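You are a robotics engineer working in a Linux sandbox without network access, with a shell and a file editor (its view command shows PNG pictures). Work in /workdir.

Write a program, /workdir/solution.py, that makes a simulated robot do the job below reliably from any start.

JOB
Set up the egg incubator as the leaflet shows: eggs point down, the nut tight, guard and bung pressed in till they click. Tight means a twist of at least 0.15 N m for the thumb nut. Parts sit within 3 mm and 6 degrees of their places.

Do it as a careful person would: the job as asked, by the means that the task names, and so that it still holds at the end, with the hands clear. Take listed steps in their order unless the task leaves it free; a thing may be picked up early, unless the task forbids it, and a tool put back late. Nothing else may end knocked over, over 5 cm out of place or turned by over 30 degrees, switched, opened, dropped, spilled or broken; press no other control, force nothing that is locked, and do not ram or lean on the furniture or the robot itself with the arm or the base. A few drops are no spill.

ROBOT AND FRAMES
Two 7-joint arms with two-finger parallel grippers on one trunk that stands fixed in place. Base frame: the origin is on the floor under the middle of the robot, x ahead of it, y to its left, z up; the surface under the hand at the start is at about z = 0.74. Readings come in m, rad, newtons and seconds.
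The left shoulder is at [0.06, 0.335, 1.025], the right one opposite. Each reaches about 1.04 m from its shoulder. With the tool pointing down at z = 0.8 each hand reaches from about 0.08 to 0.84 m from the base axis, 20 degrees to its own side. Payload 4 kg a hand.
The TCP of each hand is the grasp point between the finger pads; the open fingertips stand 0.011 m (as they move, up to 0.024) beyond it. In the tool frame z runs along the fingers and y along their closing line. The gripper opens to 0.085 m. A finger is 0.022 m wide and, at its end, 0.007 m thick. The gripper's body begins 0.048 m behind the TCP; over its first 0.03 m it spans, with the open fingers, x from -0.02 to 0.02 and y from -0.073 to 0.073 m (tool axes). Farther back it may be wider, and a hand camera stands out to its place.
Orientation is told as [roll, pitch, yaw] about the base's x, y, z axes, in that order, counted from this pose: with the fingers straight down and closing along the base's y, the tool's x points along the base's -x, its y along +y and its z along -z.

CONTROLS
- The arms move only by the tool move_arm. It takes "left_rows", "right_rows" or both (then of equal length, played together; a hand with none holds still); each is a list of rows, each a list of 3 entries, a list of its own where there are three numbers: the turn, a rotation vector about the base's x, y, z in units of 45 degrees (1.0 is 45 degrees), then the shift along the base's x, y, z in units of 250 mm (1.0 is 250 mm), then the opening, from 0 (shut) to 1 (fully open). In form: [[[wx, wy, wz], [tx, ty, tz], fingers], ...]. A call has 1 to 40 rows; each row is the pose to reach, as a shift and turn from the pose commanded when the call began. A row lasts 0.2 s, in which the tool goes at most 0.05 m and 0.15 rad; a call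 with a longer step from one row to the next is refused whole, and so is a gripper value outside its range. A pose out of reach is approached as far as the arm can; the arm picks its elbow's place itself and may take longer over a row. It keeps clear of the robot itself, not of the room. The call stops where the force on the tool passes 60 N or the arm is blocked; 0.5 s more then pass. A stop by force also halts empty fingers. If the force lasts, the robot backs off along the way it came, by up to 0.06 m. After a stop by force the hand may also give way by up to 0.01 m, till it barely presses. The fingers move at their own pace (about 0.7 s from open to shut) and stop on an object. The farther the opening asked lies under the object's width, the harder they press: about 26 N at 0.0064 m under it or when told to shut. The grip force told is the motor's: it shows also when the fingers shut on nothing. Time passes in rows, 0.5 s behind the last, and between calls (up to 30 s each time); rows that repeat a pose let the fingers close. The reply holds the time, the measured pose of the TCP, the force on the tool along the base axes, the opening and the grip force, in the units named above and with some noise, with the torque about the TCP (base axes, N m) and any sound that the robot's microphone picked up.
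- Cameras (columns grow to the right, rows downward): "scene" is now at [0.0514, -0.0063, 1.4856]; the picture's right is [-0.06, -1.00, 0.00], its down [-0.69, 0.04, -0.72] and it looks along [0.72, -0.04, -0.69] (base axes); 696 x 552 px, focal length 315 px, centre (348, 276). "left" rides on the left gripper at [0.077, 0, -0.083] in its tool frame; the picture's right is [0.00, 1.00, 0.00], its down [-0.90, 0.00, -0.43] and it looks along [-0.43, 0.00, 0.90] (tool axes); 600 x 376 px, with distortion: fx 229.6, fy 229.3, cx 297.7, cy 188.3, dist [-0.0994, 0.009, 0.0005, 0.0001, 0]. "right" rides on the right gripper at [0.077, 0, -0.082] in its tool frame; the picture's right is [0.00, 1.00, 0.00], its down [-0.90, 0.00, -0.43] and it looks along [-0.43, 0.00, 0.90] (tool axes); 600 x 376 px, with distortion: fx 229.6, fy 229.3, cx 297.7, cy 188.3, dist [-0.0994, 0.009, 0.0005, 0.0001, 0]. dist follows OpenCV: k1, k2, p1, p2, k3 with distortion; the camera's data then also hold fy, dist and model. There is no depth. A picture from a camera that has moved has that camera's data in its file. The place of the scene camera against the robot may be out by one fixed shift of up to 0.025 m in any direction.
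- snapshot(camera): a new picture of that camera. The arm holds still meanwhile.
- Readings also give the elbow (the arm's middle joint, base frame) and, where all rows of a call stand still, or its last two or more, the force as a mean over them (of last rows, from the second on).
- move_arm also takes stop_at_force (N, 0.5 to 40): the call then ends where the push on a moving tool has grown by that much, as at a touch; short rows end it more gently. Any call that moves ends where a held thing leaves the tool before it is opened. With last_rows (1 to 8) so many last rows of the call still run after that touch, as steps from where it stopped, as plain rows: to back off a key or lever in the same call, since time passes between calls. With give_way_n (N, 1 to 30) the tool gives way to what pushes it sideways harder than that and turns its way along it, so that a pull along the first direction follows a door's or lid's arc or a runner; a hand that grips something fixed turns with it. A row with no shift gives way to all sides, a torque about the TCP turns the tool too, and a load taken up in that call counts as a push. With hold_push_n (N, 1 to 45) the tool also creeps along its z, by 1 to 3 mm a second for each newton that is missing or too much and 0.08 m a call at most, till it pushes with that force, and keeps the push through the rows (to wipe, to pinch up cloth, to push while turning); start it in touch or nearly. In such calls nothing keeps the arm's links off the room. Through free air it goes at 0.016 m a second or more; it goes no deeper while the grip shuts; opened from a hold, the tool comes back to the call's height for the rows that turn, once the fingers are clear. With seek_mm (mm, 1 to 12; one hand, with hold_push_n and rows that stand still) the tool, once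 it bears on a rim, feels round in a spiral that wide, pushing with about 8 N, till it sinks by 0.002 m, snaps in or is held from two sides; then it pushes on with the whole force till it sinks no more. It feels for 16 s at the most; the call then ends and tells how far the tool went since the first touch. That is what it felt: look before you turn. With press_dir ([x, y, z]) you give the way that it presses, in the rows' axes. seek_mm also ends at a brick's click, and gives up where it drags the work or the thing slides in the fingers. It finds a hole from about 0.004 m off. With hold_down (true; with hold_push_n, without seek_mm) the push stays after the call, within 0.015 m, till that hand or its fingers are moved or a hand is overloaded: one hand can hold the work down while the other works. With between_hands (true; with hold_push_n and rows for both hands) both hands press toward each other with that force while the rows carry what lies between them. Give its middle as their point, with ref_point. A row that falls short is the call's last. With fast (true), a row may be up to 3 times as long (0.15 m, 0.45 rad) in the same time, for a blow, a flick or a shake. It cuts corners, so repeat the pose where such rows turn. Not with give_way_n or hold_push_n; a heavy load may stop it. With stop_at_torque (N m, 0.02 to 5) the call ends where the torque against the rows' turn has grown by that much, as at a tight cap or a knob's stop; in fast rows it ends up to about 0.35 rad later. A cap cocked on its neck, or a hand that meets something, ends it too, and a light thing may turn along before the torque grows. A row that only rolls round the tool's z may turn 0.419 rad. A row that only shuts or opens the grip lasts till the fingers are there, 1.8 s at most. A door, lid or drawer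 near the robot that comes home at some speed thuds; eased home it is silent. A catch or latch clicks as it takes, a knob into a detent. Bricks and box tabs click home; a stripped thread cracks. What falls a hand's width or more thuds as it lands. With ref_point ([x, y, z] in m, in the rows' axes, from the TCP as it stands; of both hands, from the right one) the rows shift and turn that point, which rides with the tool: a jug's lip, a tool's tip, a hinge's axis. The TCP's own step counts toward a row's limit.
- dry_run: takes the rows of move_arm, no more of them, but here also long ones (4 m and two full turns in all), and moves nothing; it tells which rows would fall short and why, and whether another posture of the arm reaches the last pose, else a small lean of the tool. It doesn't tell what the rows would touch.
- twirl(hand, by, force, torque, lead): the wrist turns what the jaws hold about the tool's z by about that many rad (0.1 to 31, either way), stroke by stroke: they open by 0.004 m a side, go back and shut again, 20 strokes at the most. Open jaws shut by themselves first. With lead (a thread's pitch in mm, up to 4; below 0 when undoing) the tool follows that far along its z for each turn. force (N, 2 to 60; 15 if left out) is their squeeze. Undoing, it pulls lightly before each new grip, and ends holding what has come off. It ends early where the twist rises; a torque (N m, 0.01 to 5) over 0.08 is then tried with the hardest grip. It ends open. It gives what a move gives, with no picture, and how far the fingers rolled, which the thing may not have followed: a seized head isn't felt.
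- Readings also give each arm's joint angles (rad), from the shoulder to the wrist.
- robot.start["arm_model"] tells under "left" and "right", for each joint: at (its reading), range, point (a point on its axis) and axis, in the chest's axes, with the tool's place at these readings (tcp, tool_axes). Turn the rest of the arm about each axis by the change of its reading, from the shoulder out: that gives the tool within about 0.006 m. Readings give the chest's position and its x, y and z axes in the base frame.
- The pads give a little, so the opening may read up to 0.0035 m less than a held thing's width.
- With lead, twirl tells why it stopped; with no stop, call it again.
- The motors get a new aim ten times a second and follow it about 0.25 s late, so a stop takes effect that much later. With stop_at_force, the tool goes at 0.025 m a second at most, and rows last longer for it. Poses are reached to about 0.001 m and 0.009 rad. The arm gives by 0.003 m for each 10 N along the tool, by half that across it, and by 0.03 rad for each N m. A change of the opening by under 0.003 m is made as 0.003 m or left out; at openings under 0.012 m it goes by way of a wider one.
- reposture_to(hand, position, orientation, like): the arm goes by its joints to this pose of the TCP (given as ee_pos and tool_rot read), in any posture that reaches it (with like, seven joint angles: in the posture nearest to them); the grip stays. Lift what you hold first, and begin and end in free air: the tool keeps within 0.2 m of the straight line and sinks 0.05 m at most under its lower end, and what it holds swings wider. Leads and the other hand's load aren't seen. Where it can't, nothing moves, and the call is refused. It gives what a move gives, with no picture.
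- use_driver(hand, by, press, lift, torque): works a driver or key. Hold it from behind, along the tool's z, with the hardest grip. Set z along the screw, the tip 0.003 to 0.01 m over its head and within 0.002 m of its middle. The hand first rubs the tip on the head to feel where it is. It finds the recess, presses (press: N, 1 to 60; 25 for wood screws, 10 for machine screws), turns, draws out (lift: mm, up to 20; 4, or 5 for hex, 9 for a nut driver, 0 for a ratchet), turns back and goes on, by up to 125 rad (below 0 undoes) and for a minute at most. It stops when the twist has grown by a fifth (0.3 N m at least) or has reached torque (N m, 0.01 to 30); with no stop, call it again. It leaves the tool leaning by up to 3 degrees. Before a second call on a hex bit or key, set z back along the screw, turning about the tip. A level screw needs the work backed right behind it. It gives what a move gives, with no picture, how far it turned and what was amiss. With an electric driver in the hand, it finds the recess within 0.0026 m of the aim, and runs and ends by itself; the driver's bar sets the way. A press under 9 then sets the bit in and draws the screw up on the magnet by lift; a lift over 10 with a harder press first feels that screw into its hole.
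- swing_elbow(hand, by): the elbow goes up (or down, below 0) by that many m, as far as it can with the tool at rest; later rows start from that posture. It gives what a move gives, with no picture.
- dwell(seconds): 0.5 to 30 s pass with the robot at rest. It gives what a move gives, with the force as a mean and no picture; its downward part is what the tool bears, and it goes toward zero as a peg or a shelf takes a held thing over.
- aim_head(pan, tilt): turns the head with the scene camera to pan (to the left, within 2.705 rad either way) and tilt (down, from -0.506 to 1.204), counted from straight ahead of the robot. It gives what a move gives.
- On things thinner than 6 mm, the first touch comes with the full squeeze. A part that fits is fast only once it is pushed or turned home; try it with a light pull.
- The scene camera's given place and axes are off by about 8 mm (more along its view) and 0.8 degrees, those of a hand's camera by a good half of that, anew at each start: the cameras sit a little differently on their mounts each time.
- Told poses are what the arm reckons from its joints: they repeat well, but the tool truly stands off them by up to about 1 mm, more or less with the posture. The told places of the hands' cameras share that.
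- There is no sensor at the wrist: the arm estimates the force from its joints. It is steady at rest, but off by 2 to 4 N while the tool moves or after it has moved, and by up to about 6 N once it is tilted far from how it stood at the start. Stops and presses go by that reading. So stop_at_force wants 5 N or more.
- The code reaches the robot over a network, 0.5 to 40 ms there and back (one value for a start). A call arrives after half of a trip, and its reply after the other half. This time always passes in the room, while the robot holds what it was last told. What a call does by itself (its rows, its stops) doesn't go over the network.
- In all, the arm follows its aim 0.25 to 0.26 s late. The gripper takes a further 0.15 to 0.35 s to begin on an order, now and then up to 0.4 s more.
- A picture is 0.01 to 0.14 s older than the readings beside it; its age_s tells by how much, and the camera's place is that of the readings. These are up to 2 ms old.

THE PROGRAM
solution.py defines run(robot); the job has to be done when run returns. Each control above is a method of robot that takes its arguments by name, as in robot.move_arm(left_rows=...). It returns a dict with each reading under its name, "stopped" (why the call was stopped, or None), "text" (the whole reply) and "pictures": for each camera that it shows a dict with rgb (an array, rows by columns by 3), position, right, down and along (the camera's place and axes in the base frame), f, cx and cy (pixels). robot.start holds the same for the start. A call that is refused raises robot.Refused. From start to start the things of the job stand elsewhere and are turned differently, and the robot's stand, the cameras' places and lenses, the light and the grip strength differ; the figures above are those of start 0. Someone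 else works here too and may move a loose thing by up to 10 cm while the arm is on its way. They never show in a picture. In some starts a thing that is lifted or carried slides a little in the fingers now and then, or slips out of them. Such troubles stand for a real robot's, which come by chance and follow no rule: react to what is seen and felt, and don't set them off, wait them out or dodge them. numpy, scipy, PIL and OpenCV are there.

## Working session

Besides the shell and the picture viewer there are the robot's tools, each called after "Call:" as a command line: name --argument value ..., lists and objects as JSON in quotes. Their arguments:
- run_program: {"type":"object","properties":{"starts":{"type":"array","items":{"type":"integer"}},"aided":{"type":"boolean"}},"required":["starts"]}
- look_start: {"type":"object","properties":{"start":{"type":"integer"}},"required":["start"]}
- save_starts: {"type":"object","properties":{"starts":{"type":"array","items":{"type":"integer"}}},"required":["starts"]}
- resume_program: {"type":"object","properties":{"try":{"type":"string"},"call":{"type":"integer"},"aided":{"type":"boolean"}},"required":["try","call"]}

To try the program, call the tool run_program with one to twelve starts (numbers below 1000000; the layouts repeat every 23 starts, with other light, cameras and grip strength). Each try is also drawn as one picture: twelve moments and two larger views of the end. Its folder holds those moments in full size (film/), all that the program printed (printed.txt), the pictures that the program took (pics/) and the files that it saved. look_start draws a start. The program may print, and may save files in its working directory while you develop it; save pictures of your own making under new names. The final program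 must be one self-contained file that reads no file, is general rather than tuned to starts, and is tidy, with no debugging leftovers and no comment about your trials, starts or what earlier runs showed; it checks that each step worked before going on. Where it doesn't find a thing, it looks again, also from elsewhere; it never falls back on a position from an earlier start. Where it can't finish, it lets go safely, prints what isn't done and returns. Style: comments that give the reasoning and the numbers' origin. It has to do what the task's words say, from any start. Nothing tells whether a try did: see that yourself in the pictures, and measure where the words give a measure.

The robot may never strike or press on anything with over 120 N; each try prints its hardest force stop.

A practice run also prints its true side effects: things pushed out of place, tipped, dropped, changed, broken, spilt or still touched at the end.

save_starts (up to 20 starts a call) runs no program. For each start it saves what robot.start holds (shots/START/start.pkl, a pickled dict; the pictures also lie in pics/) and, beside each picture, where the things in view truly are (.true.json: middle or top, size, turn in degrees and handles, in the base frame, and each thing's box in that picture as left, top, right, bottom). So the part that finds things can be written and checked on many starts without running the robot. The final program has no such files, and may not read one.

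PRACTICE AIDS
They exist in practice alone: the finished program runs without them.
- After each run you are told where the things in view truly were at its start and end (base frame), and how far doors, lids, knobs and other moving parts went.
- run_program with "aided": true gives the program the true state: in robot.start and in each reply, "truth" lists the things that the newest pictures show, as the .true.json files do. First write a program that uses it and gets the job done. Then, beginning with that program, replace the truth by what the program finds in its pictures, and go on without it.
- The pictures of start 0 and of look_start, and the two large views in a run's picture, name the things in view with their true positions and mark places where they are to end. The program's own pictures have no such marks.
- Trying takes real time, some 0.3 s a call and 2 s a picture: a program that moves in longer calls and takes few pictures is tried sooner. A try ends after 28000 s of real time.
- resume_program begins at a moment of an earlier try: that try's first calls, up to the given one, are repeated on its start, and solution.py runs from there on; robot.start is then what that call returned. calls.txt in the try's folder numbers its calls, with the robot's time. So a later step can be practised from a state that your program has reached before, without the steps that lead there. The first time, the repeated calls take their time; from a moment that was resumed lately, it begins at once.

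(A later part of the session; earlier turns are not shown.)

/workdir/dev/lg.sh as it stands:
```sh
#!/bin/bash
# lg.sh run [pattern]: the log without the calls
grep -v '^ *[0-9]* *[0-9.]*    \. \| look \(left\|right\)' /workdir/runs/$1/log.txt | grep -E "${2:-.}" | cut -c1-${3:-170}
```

```bash
cd /workdir && dev/lg.sh 017_start38 'STEP (0|1|13) |thermometer' 190 | grep -v 'thing therm' | head -50;  dev/lg.sh 017_start38 'thing (therm|leaf)' 190 | head -4; dev/lg.sh 013_start15 'thermometer' 190 | head
```

```text
   0    0.0 STEP 0 finding the parts cpu 0 real 0
  36   72.2 CLOSER thermometer:0.46(328.4,734.5,755.0) t90.0 err(-573.1,1104.6,0.0) T90 -> None
  41   87.7 CLOSER thermometer:0.35(848.9,557.2,755.0) t90.0 err(-53.1,933.2,0.0) T90 -> thermometer:0.66(910.8,515.9,755.0) t90.0
  61  120.9 STEP 1 the pot cpu 30 real 146
 664 1385.2 STEP 13 the thermometer cpu 124 real 1432
 664 1385.2 PLAN thermometer (910.8,515.9,755.0) left cost 17.1 pitch -82 w 3 room 12 Thing (620.0,319.7,755.0) t90 1.1s
 667 1396.2 refit [667] LOST thermometer:0.00(910.8,515.9,755.0) t90.0 rate 0.00 moved 
 667 1396.2 PRINT Setback: the thermometer is not where it was.
 676 1413.7 CLOSER thermometer:0.45(527.9,564.0,755.0) t90.0 err(-375.6,944.6,0.0) T90 -> None
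 680 1422.8 CLOSER thermometer:0.38(899.0,564.4,755.0) t90.0 err(-49.3,938.5,0.0) T90 -> None
 687 1439.9 CLOSER thermometer:0.45(527.9,564.0,755.0) t90.0 err(-375.6,944.6,0.0) T90 -> None
 691 1449.7 CLOSER thermometer:0.35(583.8,630.8,755.0) t90.0 err(-359.8,1016.2,0.0) T90 -> None
 695 1458.1 CLOSER thermometer:0.34(603.5,675.4,755.0) t90.0 err(-332.4,1025.6,0.0) T90 -> None
 707 1479.4 CLOSER thermometer:0.34(191.5,450.9,786.7) t180.0 err(-733.5,821.9,8.2) T90 -> None
 722 1508.7 CLOSER thermometer:0.50(187.1,-461.7,786.7) t180.0 err(-737.9,-90.7,8.2) T90 -> None
 727 1521.0 CLOSER thermometer:0.34(191.5,450.9,786.7) t180.0 err(-733.5,821.9,8.2) T90 -> None
 727 1521.0 PRINT Setback: the thermometer was not found.
 739 1557.0 refit [739] LOST thermometer:0.69(779.5,-284.2,755.0) t90.0 err(-147.2,110.2,0.0) T90 rate 0.05 moved 
 739 1557.0 PRINT Setback: the thermometer is not where it was.
 744 1566.5 refit [744, 742] LOST thermometer:0.12(779.5,-284.2,755.0) t90.0 err(-147.2,110.2,0.0) T90 rate 0.12 moved 
 755 1601.6 CLOSER thermometer:0.43(876.2,10.2,777.2) t90.0 err(-66.8,396.4,22.2) T90 -> None
 759 1612.5 CLOSER thermometer:0.42(830.6,41.8,777.2) t90.0 err(-84.6,391.4,22.2) T90 -> None
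 767 1630.8 CLOSER thermometer:0.41(685.4,-396.7,816.7) t180.0 err(-239.6,-25.7,38.2) T90 -> None
 772 1645.8 CLOSER thermometer:0.37(681.8,-335.9,816.7) t180.0 err(-243.2,35.1,38.2) T90 -> None
 776 1655.3 CLOSER thermometer:0.36(747.1,-392.0,816.7) t180.0 err(-177.9,-21.0,38.2) T90 -> None
 789 1688.0 CLOSER thermometer:0.39(810.5,14.5,896.5) t180.0 err(-114.5,385.5,118.0) T90 -> None
 793 1696.9 CLOSER thermometer:0.38(703.2,-167.0,864.8) t90.0 err(-226.4,227.1,109.8) T90 -> None
 797 1707.7 CLOSER thermometer:0.37(732.0,9.4,864.8) t90.0 err(-203.7,401.3,109.8) T90 -> None
 811 1732.9 CLOSER thermometer:0.50(187.3,-462.8,786.7) t180.0 err(-737.7,-91.8,8.2) T90 -> None
 826 1764.5 CLOSER thermometer:0.50(187.3,-462.8,786.7) t180.0 err(-737.7,-91.8,8.2) T90 -> None
 831 1776.6 CLOSER thermometer:0.40(191.6,451.5,786.7) t180.0 err(-733.4,822.5,8.2) T90 -> None
 831 1776.6 PRINT Setback: the thermometer was not found.
 849 1826.5 CLOSER thermometer:0.42(876.7,9.8,777.2) t90.0 err(-66.0,396.3,22.2) T90 -> None
 853 1837.3 CLOSER thermometer:0.39(839.8,43.6,777.2) t90.0 err(-80.2,391.7,22.2) T90 -> None
 861 1855.6 CLOSER thermometer:0.39(688.8,-427.9,785.0) t90.0 err(-238.8,-33.6,30.0) T90 -> None
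 866 1869.9 CLOSER thermometer:0.37(681.6,-335.4,816.7) t180.0 err(-243.4,35.6,38.2) T90 -> None
 870 1879.9 CLOSER thermometer:0.35(678.2,-276.2,816.7) t180.0 err(-246.8,94.8,38.2) T90 -> None
 878 1899.6 CLOSER thermometer:0.52(836.5,57.6,803.6) t90.0 err(-98.2,407.2,48.6) T90 -> None
 887 1924.5 CLOSER thermometer:0.41(754.3,-118.1,864.8) t90.0 err(-167.3,229.7,109.8) T90 -> None
 891 1935.0 CLOSER thermometer:0.40(680.0,-79.9,864.8) t90.0 err(-243.4,314.6,109.8) T90 -> None
 895 1947.0 CLOSER thermometer:0.36(625.0,-485.3,896.5) t180.0 err(-300.0,-114.3,118.0) T90 -> None
 911 1979.9 CLOSER thermometer:0.37(785.0,-663.3,755.0) t90.0 err(-116.8,-295.7,0.0) T90 -> None
 915 1990.3 CLOSER thermometer:0.33(187.9,-56.5,786.7) t180.0 err(-737.1,314.5,8.2) T90 -> None
 929 2017.4 CLOSER thermometer:0.51(328.5,734.8,755.0) t90.0 err(-573.0,1104.5,0.0) T90 -> None
 934 2032.8 CLOSER thermometer:0.42(889.1,540.7,755.0) t90.0 err(-53.4,927.3,0.0) T90 -> None
 940 2049.2 CLOSER thermometer:0.37(785.0,-663.3,755.0) t90.0 err(-116.8,-295.7,0.0) T90 -> None
 940 2049.2 PRINT Setback: the thermometer was not found.
 949 2070.3 CLOSER thermometer:0.39(550.0,91.1,755.0) t90.0 err(-398.5,462.1,0.0) T90 -> None
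 960 2101.9 CLOSER thermometer:0.39(857.7,36.5,777.2) t90.0 err(-73.2,384.8,22.2) T90 -> None
 964 2112.2 CLOSER thermometer:0.36(875.8,8.9,777.2) t90.0 err(-66.3,396.1,22.2) T90 -> None
  61  120.9    thing leaflet:0.00(846.0,-40.0,740.0) t24.0 err(-98.0,4.0,-133.0) T0
  61  120.9    thing thermometer:0.66(910.8,515.9,755.0) t90.0 err(-32.1,902.2,0.0) T90
  76  152.2    thing leaflet:0.00(846.0,-40.0,740.0) t24.0 err(-98.0,4.0,-133.0) T0
  76  152.2    thing thermometer:0.00(910.8,515.9,755.0) t90.0 err(-32.1,902.2,0.0) T90
  32   45.5    thing thermometer:0.73(914.6,-351.7,755.0) t90.0 err(2.0,-0.6,0.0) T90
 348  692.9 STEP 13 the thermometer cpu 38 real 676
 348  692.9 PLAN thermometer (914.6,-351.7,755.0) right cost 17.5 pitch 98 w 3 room 12 Thing (520.0,-339.7,755.0) t90 1.1s
 350  697.6 refit [350] thermometer:0.76(913.2,-351.4,755.0) t90.0 err(1.2,-0.0,0.0) T90 moved (-0.5,0.8,0.0)
 354  702.2 refit [354] thermometer:0.67(912.3,-352.0,755.0) t90.0 err(0.4,-0.5,0.0) T90 moved (-0.7,-0.4,0.0)
 354  702.2 refit [350, 354] thermometer:0.69(912.8,-351.2,753.9) t90.0 err(0.7,0.1,-1.1) T90 moved (-0.5,0.1,-1.1)
 359  713.0 load thermometer:0.00(520.2,-339.7,825.2) t89.5 err(0.2,0.8,-1.6) T90 px 0.27 slip (0.0,0.1,0.5) (0.0,0.5,0.0) illus (-0.2,0.1,0.3) (-0.0,-0.2,-0.0) 
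 363  722.5 PLAN thermometer (520.0,-339.7,755.0) right cost 7.5 pitch -45 w 30 room 12 Seat (658.2,33.3,816.5) t0 0.2s
 366  732.4 refit [366] thermometer:0.79(520.8,-338.6,755.0) t90.0 err(-0.4,1.9,1.0) T90 moved (2.2,1.1,0.0)
 370  737.0 refit [370] thermometer:0.70(521.1,-338.7,755.0) t90.0 err(0.3,1.7,1.0) T90 moved (0.8,-0.2,0.0)
```

```bash
cd /workdir && dev/lg.sh 017_start38 'STEP|PLAN|PRINT|LOST|CLOSER|nut:' 190 | awk '/STEP 4 /,/STEP 5 /' | head -60; echo; dev/lg.sh 017_start24 'STEP|PLAN|PRINT|LOST|CLOSER|plate:' 190 | awk '/STEP 3 /,0' | head -20
```

```text
 144  252.6 STEP 4 the thumb nut cpu 38 real 256
 144  252.6 PLAN nut (422.7,157.2,740.0) left cost 1.1 pitch 7 w 26 room 12 Seat (664.0,-2.4,787.8) t0 0.6s
 147  261.0 refit [147] nut:0.90(423.1,156.4,740.0) t0.0 err(1.1,-0.6,0.0) T0 moved (0.4,-0.8,0.0)
 151  265.7 refit [151] nut:0.83(422.7,156.6,740.0) t0.0 err(0.7,-0.4,0.0) T0 moved (-0.4,0.1,0.0)
 151  265.7 refit [147, 151] nut:0.87(423.0,156.9,739.3) t0.0 err(1.0,-0.1,-0.7) T0 moved (-0.0,0.5,-0.7)
 155  272.9 PRINT Setback: the nut slipped out of the fingers.
 161  281.4    thing nut:0.89(443.5,150.9,762.0) t180.0 err(1.5,-1.1,0.0) T180
 161  281.4 PLAN nut (443.5,150.9,762.0) left cost 19.2 pitch 135 w 26 room 12 Thing (467.8,7.8,753.0) t90 1.9s
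 163  288.0 refit [163] nut:0.56(442.7,151.9,762.0) t180.0 err(0.7,-0.1,0.0) T180 moved (-0.8,1.0,0.0)
 167  292.6 refit [167] nut:0.58(442.5,151.0,762.0) t180.0 err(0.5,-1.0,0.0) T180 moved (-0.3,-0.9,0.0)
 167  292.6 refit [163, 167] nut:0.58(442.6,152.3,761.6) t180.0 err(0.6,0.3,-0.4) T180 moved (-0.1,0.4,-0.4)
 171  301.9 load nut:0.00(467.6,8.1,822.5) t89.7 err(0.9,-0.7,-1.4) T90 px 0.40 slip (0.1,-0.1,0.5) (-0.0,-0.7,-0.0) illus (-0.0,0.1,-0.1) (0.0,-0.4,0.0) 
 175  311.1 PLAN nut (467.8,7.8,753.0) left cost 7.3 pitch 52 w 26 room 12 Seat (664.0,-2.4,787.8) t0 0.4s
 177  315.6 refit [177] nut:0.56(469.9,4.1,753.0) t90.0 err(0.1,-1.6,1.0) T90 moved (2.1,-3.6,0.0)
 181  320.2 refit [181] LOST nut:0.56(469.9,4.1,753.0) t90.0 err(0.1,-1.6,1.0) T90 rate 0.21 moved 
 181  320.2 PRINT Setback: the nut is not between the fingers.
 190  336.9 CLOSER nut:0.58(471.0,4.7,753.0) t90.0 err(1.3,-1.2,1.0) T90 -> None
 196  350.8 CLOSER nut:0.63(471.1,4.8,753.0) t90.0 err(1.3,-1.0,1.0) T90 -> nut:0.65(471.2,4.9,753.0) t90.0 err(1.5,-1.0,1.0) T90
 196  350.8    thing nut:0.65(471.2,4.9,753.0) t90.0 err(1.5,-1.0,1.0) T90
 196  350.8 PLAN nut (471.2,4.9,753.0) left cost 7.8 pitch -52 w 26 room 12 Seat (664.3,-2.0,787.8) t0 0.4s
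 198  354.8 refit [198] nut:0.51(470.6,5.0,753.0) t90.0 err(0.6,-0.6,1.0) T90 moved (-0.9,0.3,0.0)
 202  359.4 refit [202] LOST nut:0.51(470.6,5.0,753.0) t90.0 err(0.6,-0.6,1.0) T90 rate 0.40 moved 
 202  359.4 PRINT Setback: the nut is not between the fingers.
 212  383.8 CLOSER nut:0.54(471.0,4.4,753.0) t90.0 err(1.4,-1.4,1.0) T90 -> None
 218  396.8 CLOSER nut:0.61(471.3,4.5,753.0) t90.0 err(1.5,-1.3,1.0) T90 -> nut:0.58(471.2,4.6,753.0) t90.0 err(1.4,-1.1,1.0) T90
 218  396.8    thing nut:0.58(471.2,4.6,753.0) t90.0 err(1.4,-1.1,1.0) T90
 218  396.8 PLAN nut (471.2,4.6,753.0) left cost 9.8 pitch -98 w 26 room 12 Thing (452.2,-7.8,753.0) t90 1.5s
 220  404.0 refit [220] nut:0.83(471.8,5.4,753.0) t90.0 err(2.1,-0.4,1.0) T90 moved (0.7,0.7,0.0)
 224  408.4 refit [224] nut:0.76(472.3,6.1,753.0) t90.0 err(2.5,0.3,1.0) T90 moved (0.4,0.8,0.0)
 224  408.4 refit [220, 224] nut:0.84(471.2,4.9,751.7) t90.0 err(1.4,-0.8,-0.3) T90 moved (-0.7,-0.4,-1.3)
 230  419.9 load nut:0.00(451.2,-6.8,822.7) t90.0 err(-0.1,-1.1,-0.3) T90 px 0.03 slip (-0.0,0.0,0.0) (0.0,0.1,-0.0) illus (-0.1,-0.0,0.1) (-0.0,0.1,0.0) 
 234  428.9 PLAN nut (452.2,-7.8,753.0) left cost 5.5 pitch 52 w 26 room 12 Seat (665.3,-2.3,787.8) t0 0.4s
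 237  437.5 refit [237] nut:0.68(453.5,-6.2,753.0) t90.0 err(1.5,-0.7,1.0) T90 moved (1.5,1.3,0.0)
 241  441.9 refit [241] LOST nut:0.68(453.5,-6.2,753.0) t90.0 err(1.5,-0.7,1.0) T90 rate 0.30 moved 
 241  441.9 PRINT Setback: the nut is not between the fingers.
 251  463.8 CLOSER nut:0.67(453.0,-7.0,753.0) t90.0 err(1.0,-1.4,1.0) T90 -> None
 257  477.3 CLOSER nut:0.46(462.6,2.2,762.0) t180.0 err(2.6,0.2,-1.0) T90 -> None
 266  498.6 CLOSER nut:0.67(708.8,45.9,774.8) t90.0 err(246.4,58.9,22.8) T90 -> None
 271  512.1 CLOSER nut:0.40(803.5,-132.8,761.8) t0.0 err(341.5,-130.8,20.8) T90 -> None
 280  534.2 CLOSER nut:0.43(709.2,-42.2,801.1) t90.0 err(261.0,-41.4,-22.9) T90 -> None
 294  559.5 CLOSER nut:0.46(462.6,2.2,762.0) t180.0 err(2.6,0.2,-1.0) T90 -> None
 308  585.6 CLOSER nut:0.46(462.6,2.2,762.0) t180.0 err(2.6,0.2,-1.0) T90 -> None
 308  585.6 PRINT Setback: the nut was not found.
 318  609.3 CLOSER nut:0.63(477.4,-3.6,753.0) t90.0 err(5.2,2.5,1.0) T90 -> nut:0.69(453.3,-7.3,753.0) t90.0 err(1.1,-1.6,1.0) T90
 318  609.3    thing nut:0.69(453.3,-7.3,753.0) t90.0 err(1.1,-1.6,1.0) T90
 318  609.3 PLAN nut (453.3,-7.3,753.0) left cost 6.0 pitch -52 w 26 room 12 Seat (664.8,-1.7,787.8) t0 0.4s
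 320  614.9 refit [320] nut:0.59(453.1,-6.8,753.0) t90.0 err(0.9,-1.1,1.0) T90 moved (-0.2,0.5,0.0)
 324  619.6 refit [324] nut:0.50(453.1,-6.8,753.0) t90.0 err(1.0,-1.2,1.0) T90 moved (0.1,-0.1,0.0)
 324  619.6 refit [320, 324] nut:0.55(453.1,-6.8,752.9) t90.0 err(1.0,-1.2,0.9) T90 moved (0.1,-0.1,-0.1)
 329  633.7 load nut:0.00(664.6,-2.2,857.2) t0.3 err(0.6,-0.2,0.2) T1 px 0.53 slip (-0.1,-1.1,0.1) (0.0,-2.0,-0.0) illus (0.3,0.0,-1.0) (-0.0,-1.2,-0.0) 
 331  636.4 load nut:0.00(665.8,-1.2,817.7) t0.3 err(0.8,-0.2,0.7) T1 px 0.52 slip (-0.1,-1.1,0.1) (0.0,-1.9,-0.0) illus (0.3,0.0,-1.0) (-0.0,-1.2,-0.0) 
 339  645.2 inspect nut:0.59(665.0,-1.5,794.3) t1.7 err(1.1,-0.2,0.3) T0 off seat (-0.2,0.4,6.5) dyaw 0.0
 341  653.9 refit [341] nut:0.89(664.8,-1.9,794.3) t1.7 err(0.8,-0.6,0.3) T0 moved (-0.3,-0.4,0.0)
 350  854.9 inspect nut:0.84(664.4,-1.6,787.4) t1.5 err(0.4,-0.3,-0.6) T0 off seat (-0.1,-0.1,-0.6) dyaw 0.0
 350  854.9 STEP 5 egg 1 cpu 78 real 885

  95  155.4 STEP 3 the egg plate cpu 22 real 145
  95  155.4 PLAN plate (392.0,-297.6,740.0) right cost 1.5 pitch -7 w 16 room 12 Seat (541.9,96.4,782.0) t0 0.3s
  98  163.7 refit [98] plate:0.73(392.5,-296.9,740.0) t0.0 err(0.5,1.1,0.0) T0 dy-0.3 moved (0.5,0.7,0.0)
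 102  168.4 refit [102] LOST plate:0.73(392.5,-296.9,740.0) t0.0 err(65.5,-70.9,0.0) T0 dy-1.3 rate 0.00 moved 
 102  168.4 PRINT Setback: the plate is not between the fingers.
 107  176.9    thing plate:0.91(327.0,-225.9,740.0) t0.0 err(-0.0,0.1,0.0) T0 dy-0.1
 107  176.9 PLAN plate (327.0,-225.9,740.0) right cost 1.8 pitch -7 w 16 room 12 Seat (541.9,96.4,782.0) t0 0.2s
 109  180.2 refit [109] plate:0.73(326.9,-225.3,740.0) t0.0 err(-0.1,0.7,0.0) T0 dy-0.0 moved (-0.0,0.6,0.0)
 113  184.9 refit [113] plate:0.67(327.0,-225.8,740.0) t0.0 err(-0.0,0.2,0.0) T0 dy-0.0 moved (0.1,-0.5,0.0)
 113  184.9 refit [109, 113] plate:0.70(327.0,-225.5,740.4) t0.0 err(0.0,0.5,0.4) T0 dy-0.1 moved (0.1,-0.2,0.4)
 116  191.3 PRINT Setback: the plate slipped out of the fingers.
 123  204.7 refit [121, 123] LOST egg:0.09(530.1,-36.2,740.0) t0.0 err(-4.9,-0.2,-0.3) T10 rate 0.09 moved 
 127  218.3 CLOSER egg:0.35(746.9,-100.1,767.4) t102.0 err(12.0,-7.3,-6.3) T0 -> None
 131  228.1 CLOSER egg:0.33(536.1,-35.6,740.0) t0.0 err(1.1,0.4,-0.3) T10 -> None
 139  254.1 CLOSER egg:0.35(746.9,-100.1,767.4) t102.0 err(12.0,-7.3,-6.3) T0 -> None
 143  264.0 CLOSER egg:0.33(536.1,-35.6,740.0) t0.0 err(1.1,0.4,-0.3) T10 -> None
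 160  306.6 CLOSER egg:0.33(536.1,-35.7,740.0) t0.0 err(1.1,0.3,-0.3) T10 -> None
 176  342.0 CLOSER egg:0.33(536.1,-35.5,740.0) t0.0 err(1.1,0.5,-0.3) T10 -> None
 176  342.0 PRINT Setback: the plate was not found.
 187  373.1 CLOSER egg:0.33(536.2,-35.4,740.0) t0.0 err(1.2,0.6,-0.3) T10 -> None
```

```bash
cd /workdir && ls && wc -l src/*.py && cat build.sh && ls runs | tail -30
```

```text
__pycache__
build.sh
dev
log.txt
pics
runs
shots
solution.py
src
src_013
src_014
start0
tab.py
   137 src/dev_hooks.py
   310 src/p1_shapes.py
   485 src/p2_vision.py
   421 src/p3_arm.py
   601 src/p4_job.py
  1954 total
#!/bin/bash
# build.sh [dev]  -> solution.py
cd /workdir
cat src/p1_shapes.py src/p2_vision.py src/p3_arm.py src/p4_job.py > solution.py
if [ "$1" = dev ]; then cat src/dev_hooks.py >> solution.py; fi
python3 -m py_compile solution.py && wc -l solution.py
013_start2
013_start8
013_start9
014_start1
014_start10
014_start11
014_start12
014_start13
014_start17
014_start3
014_start4
014_start5
014_start6
014_start7
014_start9
015_start10
016_start12
016_start14
016_start16
016_start19
016_start20
016_start21
016_start22
016_start3
017_start12
017_start22
017_start24
017_start27
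017_start30
017_start38
```

```bash
cd /workdir && cat src/p1_shapes.py
```

```text
"""Sets up the egg incubator in the order of its leaflet.

Pot, guard, egg plate, thumb nut, six eggs, cover, bung and thermometer are each found by colour, measured by
fitting their outline to the hand cameras' pictures, carried by whichever hand can do it, and checked in place.
"""
import functools
import itertools

import cv2
import numpy as np
from scipy.ndimage import gaussian_filter1d
from scipy.spatial.transform import Rotation

MM = 1e-3
DEG = np.pi / 180
TABLE = 0.74
SHOULDER_Y = 0.335
UP = np.array([0.0, 0.0, 1.0])


class Trouble(Exception):
    """A step went wrong; the text says how."""


class Moved(Trouble):
    """A thing isn't where it was last seen."""


def turn(vector):
    return Rotation.from_rotvec(vector).as_matrix()


def wrap(angle):
    return (angle + np.pi) % (2 * np.pi) - np.pi


def unit(v):
    return v / np.linalg.norm(v, axis=-1, keepdims=True)


def ramp(x, low, high):
    return np.clip((x - low) / (high - low), 0, 1)


# ---------------------------------------------------------------------------------------------------------------
# Shapes. Sizes are in mm, measured on the parts in close pictures from several sides. A part's origin is the
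# middle of its foot, with z up as it stands in the finished incubator.
# ---------------------------------------------------------------------------------------------------------------

def box(x, y, z0, z1, half_x, half_y):
    """A solid: its middle, its half sizes, whether it is round about z, and the radius of its edges."""
    return [x, y, (z0 + z1) / 2, half_x, half_y, (z1 - z0) / 2, 0, 0]


def drum(x, y, z0, z1, radius, edge=0):
    return [x, y, (z0 + z1) / 2, radius, radius, (z1 - z0) / 2, 1, edge]


def circle(x, y, z, radius, n=40):
    a = np.arange(n) * 2 * np.pi / n
    return np.c_[x + radius * np.cos(a), y + radius * np.sin(a), np.full(n, z)]


def tube(x, y, z0, z1, radius):
    return np.vstack([circle(x, y, z0, radius), circle(x, y, z1, radius)])


def corners(half_x, half_y, *heights):
    return np.array([[i * half_x, j * half_y, z] for z in heights for i in (-1, 1) for j in (-1, 1)], float)


class Outline:
    """The convex outline of some points, and what its edge looks like.

    The picture's `channel` is higher inside than outside if sign is 1, lower if it is -1. `colour` is the part's
    colour beside the edge. Edges lower than `above` lie in the part's own shadow and would bias a fit.
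    """

    def __init__(self, points, channel, colour=None, sign=1, above=-1, gap=3.0):
        self.points = np.asarray(points) * MM
        self.channel, self.colour, self.sign, self.above, self.gap = channel, colour, sign, above * MM, gap


class Shape:
    """A kind of thing: solids to keep clear of, outlines to fit, and the coloured patch that gives it away."""

    def __init__(self, solids, outlines=(), middle=0, patch=None, clear=()):
        table = np.array(solids, float)
        self.centres, self.halves, self.edges = table[:, :3] * MM, table[:, 3:6] * MM, table[:, 7] * MM
        self.round = table[:, 6] > 0
        self.opaque = np.array([k not in clear for k in range(len(table))])
        self.outlines, self.patch = outlines, patch
        self.middle = UP * middle * MM
        self.radius = np.max(np.linalg.norm(np.abs(self.centres - self.middle) + self.halves, axis=1))
        self.low, self.high = (self.centres - self.halves).min(0), (self.centres + self.halves).max(0)

    def distance(self, points, opaque_only=False):
        """Signed distance of points, given in the shape's own frame, from its solids."""
        best = np.full(points.shape[:-1], 1.0)
        for k in np.flatnonzero(self.opaque | (not opaque_only)):
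            d = np.abs(points - self.centres[k])
            half = self.halves[k] - self.edges[k]
            if self.round[k]:
                parts = [np.hypot(d[..., 0], d[..., 1]) - half[0], d[..., 2] - half[2]]
            else:
                parts = [d[..., i] - half[i] for i in range(3)]
            outside = np.sqrt(sum(np.maximum(q, 0) ** 2 for q in parts))
            best = np.minimum(best, outside + np.minimum(np.maximum.reduce(parts), 0) - self.edges[k])
        return best


def skin(centre, half, step):
    """Points on the faces of a box, at most `step` apart."""
    axes = [np.linspace(-h, h, int(np.ceil(2 * h / step)) + 1) for h in half]
    grid = np.stack(np.meshgrid(*axes), -1).reshape(-1, 3)
    return centre + grid[np.any(np.abs(grid) == half, 1)]


EGG_WAIST = 32.5        # how far from its point an egg is widest


def egg_points():
    t = np.linspace(0.1, np.pi - 0.1, 26)
    radii = 21.1 * np.sin(t) * (1 - 0.14 * np.cos(t) + 0.04 * np.cos(t) ** 2)
    return np.vstack([circle(0, 0, z, r, 32) for z, r in zip(28.8 * (1 - np.cos(t)), radii)])


POSTS = [(-57, 0), (117, 0), (61, 0), (61, 51), (61, -51), (-1, 51), (-1, -51)]
EGG_HOLES = [(x, y) for x in (0, -62, 62) for y in (-32, 32)]
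STAND_HOLES = [(x, y) for x in (0, -62, 62) for y in (-30, 30)]

# patch = (colour, height, half length, half width); no half width means that it is round.
SHAPES = {
    'base': Shape(
        [box(0, 0, 0, 22, 140, 80), drum(-100, 0, 22, 30, 27), drum(61, 0, 42, 64, 3)]
        + [box(0, s * 75, 0, 42, 140, 5) for s in (-1, 1)] + [box(s * 135, 0, 0, 42, 5, 80) for s in (-1, 1)]
        + [box(0, s * 78, 0, 50.5, 140, 2) for s in (-1, 1)] + [box(s * 138, 0, 0, 50.5, 2, 80) for s in (-1, 1)]
        + [drum(x, y, 22, 42, 6) for x, y in POSTS] + [drum(-1, s * 51, 42, 53, 3) for s in (-1, 1)],
        [Outline(corners(140, 80, 2, 50.5), 'yellow', 'yellow', above=45, gap=5),
         Outline(tube(-100, 0, 23, 30, 27.3), 'white', above=28),
         Outline(circle(-100, 0, 30, 23.3), 'white', sign=-1)]
        + [Outline(tube(x, y, 23.5, 41.2, 6.3), 'white', above=27) for x, y in POSTS],
        25, ('yellow', 42, 140, 80)),
    'plate': Shape(
        [box(0, 0, 0, 6, 93, 62), drum(-31, 0, 6, 34, 8)],
        [Outline(corners(93, 62, 0, 5.8), 'green', 'green', above=5, gap=5),
         Outline(tube(-31, 0, 6, 34, 8), 'any', above=12)]
        + [Outline(circle(x, y, 5.8, 17.8), 'green', 'green', -1, gap=4) for x, y in EGG_HOLES]
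        + [Outline(circle(x, y, 5.8, 3.3), 'green', sign=-1, gap=1.5) for x, y in ((31, 0), (-31, 51), (-31, -51))],
        10, ('green', 6, 93, 62)),
    'pot': Shape(
        [drum(0, 0, 0, 36, 23)],
        [Outline(tube(0, 0, 0.5, 36.5, 22.8), 'blue', 'blue', above=4),
         Outline(circle(0, 0, 36.3, 19.5), 'light', 'blue', -1)],
        18, ('blue', 25, 24)),
    'guard': Shape(
        [drum(0, 0, 0, 6, 19), drum(0, 0, 6, 9, 23), drum(0, 0, 9, 25, 8)],
        [Outline(circle(0, 0, 9, 23.1), 'white', 'white', gap=2),
         Outline(circle(0, 0, 25, 6.6), 'any', gap=2)],
        12, ('white', 10, 22)),
    'nut': Shape(
        [drum(0, 0, 0, 8, 8), drum(0, 0, 8, 22, 13)],
        [Outline(circle(0, 0, 22.2, 13.1), 'any', 'grey', gap=2), Outline(circle(0, 0, 22.2, 3.4), 'dark', gap=1),
         Outline(tube(0, 0, 8.8, 22, 13.3), 'any', gap=3)],
        11, ('grey', 19, 14)),
    'bung': Shape(
        [drum(0, 0, 0, 6, 10), drum(0, 0, 6, 20, 13.3)],
        [Outline(np.vstack([tube(0, 0, 6.2, 19, 13.2), circle(0, 0, 20, 12.2)]), 'any', 'blue', gap=2),
         Outline(tube(0, 0, 0.3, 6, 9.8), 'any', 'blue', gap=2)],
        10, ('blue', 16, 14)),
    'egg': Shape(
        [drum(0, 0, 9.5, 57.5, 21.3, 21), drum(0, 0, 0, 34, 16.3, 16)],
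        [Outline(egg_points(), 'hue', 'shell', gap=2.5)],
        30, ('shell', 32, 21)),
    'cover': Shape(
        [box(0, 0, 0, 68, 135, 75), box(0, 0, 68, 88, 30, 6)],
        [Outline(corners(29.5, 6, 68, 87.8), 'yellow', 'yellow'),
         Outline(corners(135, 75, 0, 68), 'blue', above=60, gap=6),
         Outline(circle(-100, 0, 68, 17), 'blue'), Outline(circle(-100, 0, 68, 13.4), 'blue', sign=-1),
         Outline(circle(95, 0, 68, 7.3), 'dark', gap=2), Outline(circle(95, 0, 68, 5.4), 'dark', sign=-1, gap=2)],
        44, ('yellow', 84, 30, 8), clear=[0]),
    'thermometer': Shape(
        [drum(0, 0, 33, 46.5, 15), drum(0, 0, 0, 33, 1.8)],
        [Outline(tube(0, 0, 33, 46.3, 14.8), 'any', gap=2), Outline(tube(0, 0, 0.5, 33, 1.6), 'any', gap=2)],
        39.7, ('metal', 18, 12)),
    'stand': Shape(
        [box(0, 0, 0, 30, 93, 60)],
        [Outline(corners(93, 60, 30), 'light', 'wood', gap=5)]
        + [Outline(circle(x, y, 30, 18), 'light', 'wood', -1, gap=4) for x, y in STAND_HOLES],
        15, ('wood', 30, 93, 60)),
    'block': Shape(
        [box(0, 0, 0, 30, 25, 25)],
        [Outline(corners(25, 25, 30), 'light', 'wood'), Outline(circle(0, 0, 30, 2.5), 'dark', gap=1.5)],
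        15, ('wood', 30, 25, 25)),
    # The leaflet is an A3 board that leans back on its strut; its origin is the middle of its lower edge.
    # It is found less exactly than the parts, so it is given 6 to 12 mm more all round.
    'leaflet': Shape([box(57, 0, 0, 300, 63, 222)], middle=150),
}


class Thing:
    """A shape at a place: axes R and origin p in the robot's base frame."""

    def __init__(self, kind, R, p, shape=None):
        self.kind, self.R, self.p = kind, np.array(R, float), np.array(p, float)
        self.shape = shape or SHAPES[kind]
        self.score = self.seen = self.evidence = 0.0      # how pictures bear it out: see rate

    def copy(self):
        return Thing(self.kind, self.R, self.p, self.shape)

    def at(self, *mm):
        return self.p + self.R @ np.array(mm) * MM

    @property
    def middle(self):
        return self.p + self.R @ self.shape.middle

    @property
    def yaw(self):
        return np.arctan2(self.R[1, 0], self.R[0, 0])

    @property
    def tilt(self):
        return np.arccos(np.clip(self.R[2, 2], -1, 1))

    @property
    def points(self):
        return np.vstack([outline.points for outline in self.shape.outlines]) @ self.R.T + self.p

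    def shift(self, by, rotation=np.zeros(3)):
        """Moves the thing and turns it about its middle."""
        middle = self.middle + by
        self.R = turn(rotation) @ self.R
        self.p = middle - self.R @ self.shape.middle

    def distance(self, points, opaque_only=False):
        return self.shape.distance((points - self.p) @ self.R, opaque_only)

    def gap(self, points, far=40 * MM):
        """As distance, but quick for many points, since it doesn't tell how much more than `far` it is."""
        gaps = np.full(points.shape[:-1], far)
        near = np.sum((points - self.middle) ** 2, -1) < (self.shape.radius + far) ** 2
        local = (points[near] - self.p) @ self.R
        boxed = np.all((local > self.shape.low - far) & (local < self.shape.high + far), 1)
        near[near] = boxed
        gaps[near] = np.minimum(self.shape.distance(local[boxed]), far)
        return gaps

    def moved(self, R, p):
        """This thing in an outer frame, in which its present frame has axes R and origin p."""
        return Thing(self.kind, R @ self.R, p + R @ self.p, self.shape)

    def seen_from(self, R, p):
        """This thing in the frame with axes R and origin p."""
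        return self.moved(R.T, -R.T @ p)


# How each kind can rest on the table: the tilt of its axis (degrees) and the height of its middle (mm).
# The thermometer lies on the rim of its head or stands on its dial.
RESTS = {'egg': [(0, 30), (56, 23.2), (79, 20.5), (102, 21.2), (138, 24.5), (180, 26)],
         'thermometer': [(90, 15), (180, 7)], 'pot': [(0, 18), (90, 23), (180, 18)],
         'nut': [(0, 11), (90, 13), (180, 11)], 'bung': [(0, 10), (90, 13.3), (180, 10)]}


def resting(kind, xy, yaw=0.0, rest=None):
    """A thing on the table with its middle over xy; if it lies, its top points along yaw."""
    tilt, height = rest or (0, SHAPES[kind].middle[2] / MM)
    R = turn(UP * yaw) @ turn([0, tilt * DEG, 0])
    return Thing(kind, R, np.array([xy[0], xy[1], TABLE + height * MM]) - R @ SHAPES[kind].middle)


def holder_seats(kind, things):
    """The free places in the egg stand, where an egg's point is 12 mm over the table, or in the thermometer's block."""
    seats = {('egg', 'stand'): [(x, y, 12) for x, y in STAND_HOLES], ('thermometer', 'block'): [(0, 0, 4)]}
    places = [Thing(kind, np.eye(3), holder.at(*seat)) for holder in things
              for seat in seats.get((kind, holder.kind), [])]
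    return [place for place in places if all(t.kind != kind or t.distance(place.middle) > 10 * MM for t in things)]


def finger_reach(opening):
    """How far the fingertips stand beyond the TCP: they swing on 57 mm links, from 11 mm open to 24 mm shut."""
    swing = (opening / 2 - 5 * MM) / (57.15 * MM)
    return min(24 * MM, 11 * MM + 57.15 * MM * (np.sqrt(1 - swing ** 2) - 0.755))


def hand_solids(opening):
    """The hand in its tool frame (mm), measured with the other hand's camera; the fingers come first."""
    face, tip = opening / 2 / MM, finger_reach(opening) / MM

    def span(side, y0, y1, z0, z1, half_x):
        return box(0, side * (y0 + y1) / 2, z0, z1, half_x, (y1 - y0) / 2)

    fingers = [solid for s in (-1, 1) for solid in (
        span(s, face, face + 7.5, tip - 38, tip, 11), span(s, face + 7, face + 13.5, tip - 40, tip - 6, 7),
        span(s, face, face + 17, tip - 50, tip - 35, 14), span(s, face + 5, face + 32, tip - 58, tip - 42, 14),
        span(s, 10, min(70, face + 44), -92, tip - 54, 19))]
    return fingers + [box(0, 0, -100, -48, 21, 38), drum(0, 0, -230, -100, 39), box(-45, 0, -121, -83, 10, 19),
                      box(83, 0, -115, -82, 17, 16), box(60, 0, -172, -135, 25, 46)]


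def hand_points(opening):
    """Points on the hand's surface (tool frame) for tests of clearance: close together on the fingers' ends,
    and 4 mm outside the rest, which is less well known and swings farther."""
    points = []
    for k, solid in enumerate(np.array(hand_solids(opening), float)):
        centre, half = solid[:3], solid[3:6]
        grid = skin(centre, half, 8) if k < 10 and k % 5 < 2 else skin(centre, half + 4 * (k % 5 == 4 or k > 9), 26)
        points.append(grid[grid[:, 2] > centre[2] + half[2] - 45])
    return np.vstack(points) * MM
```

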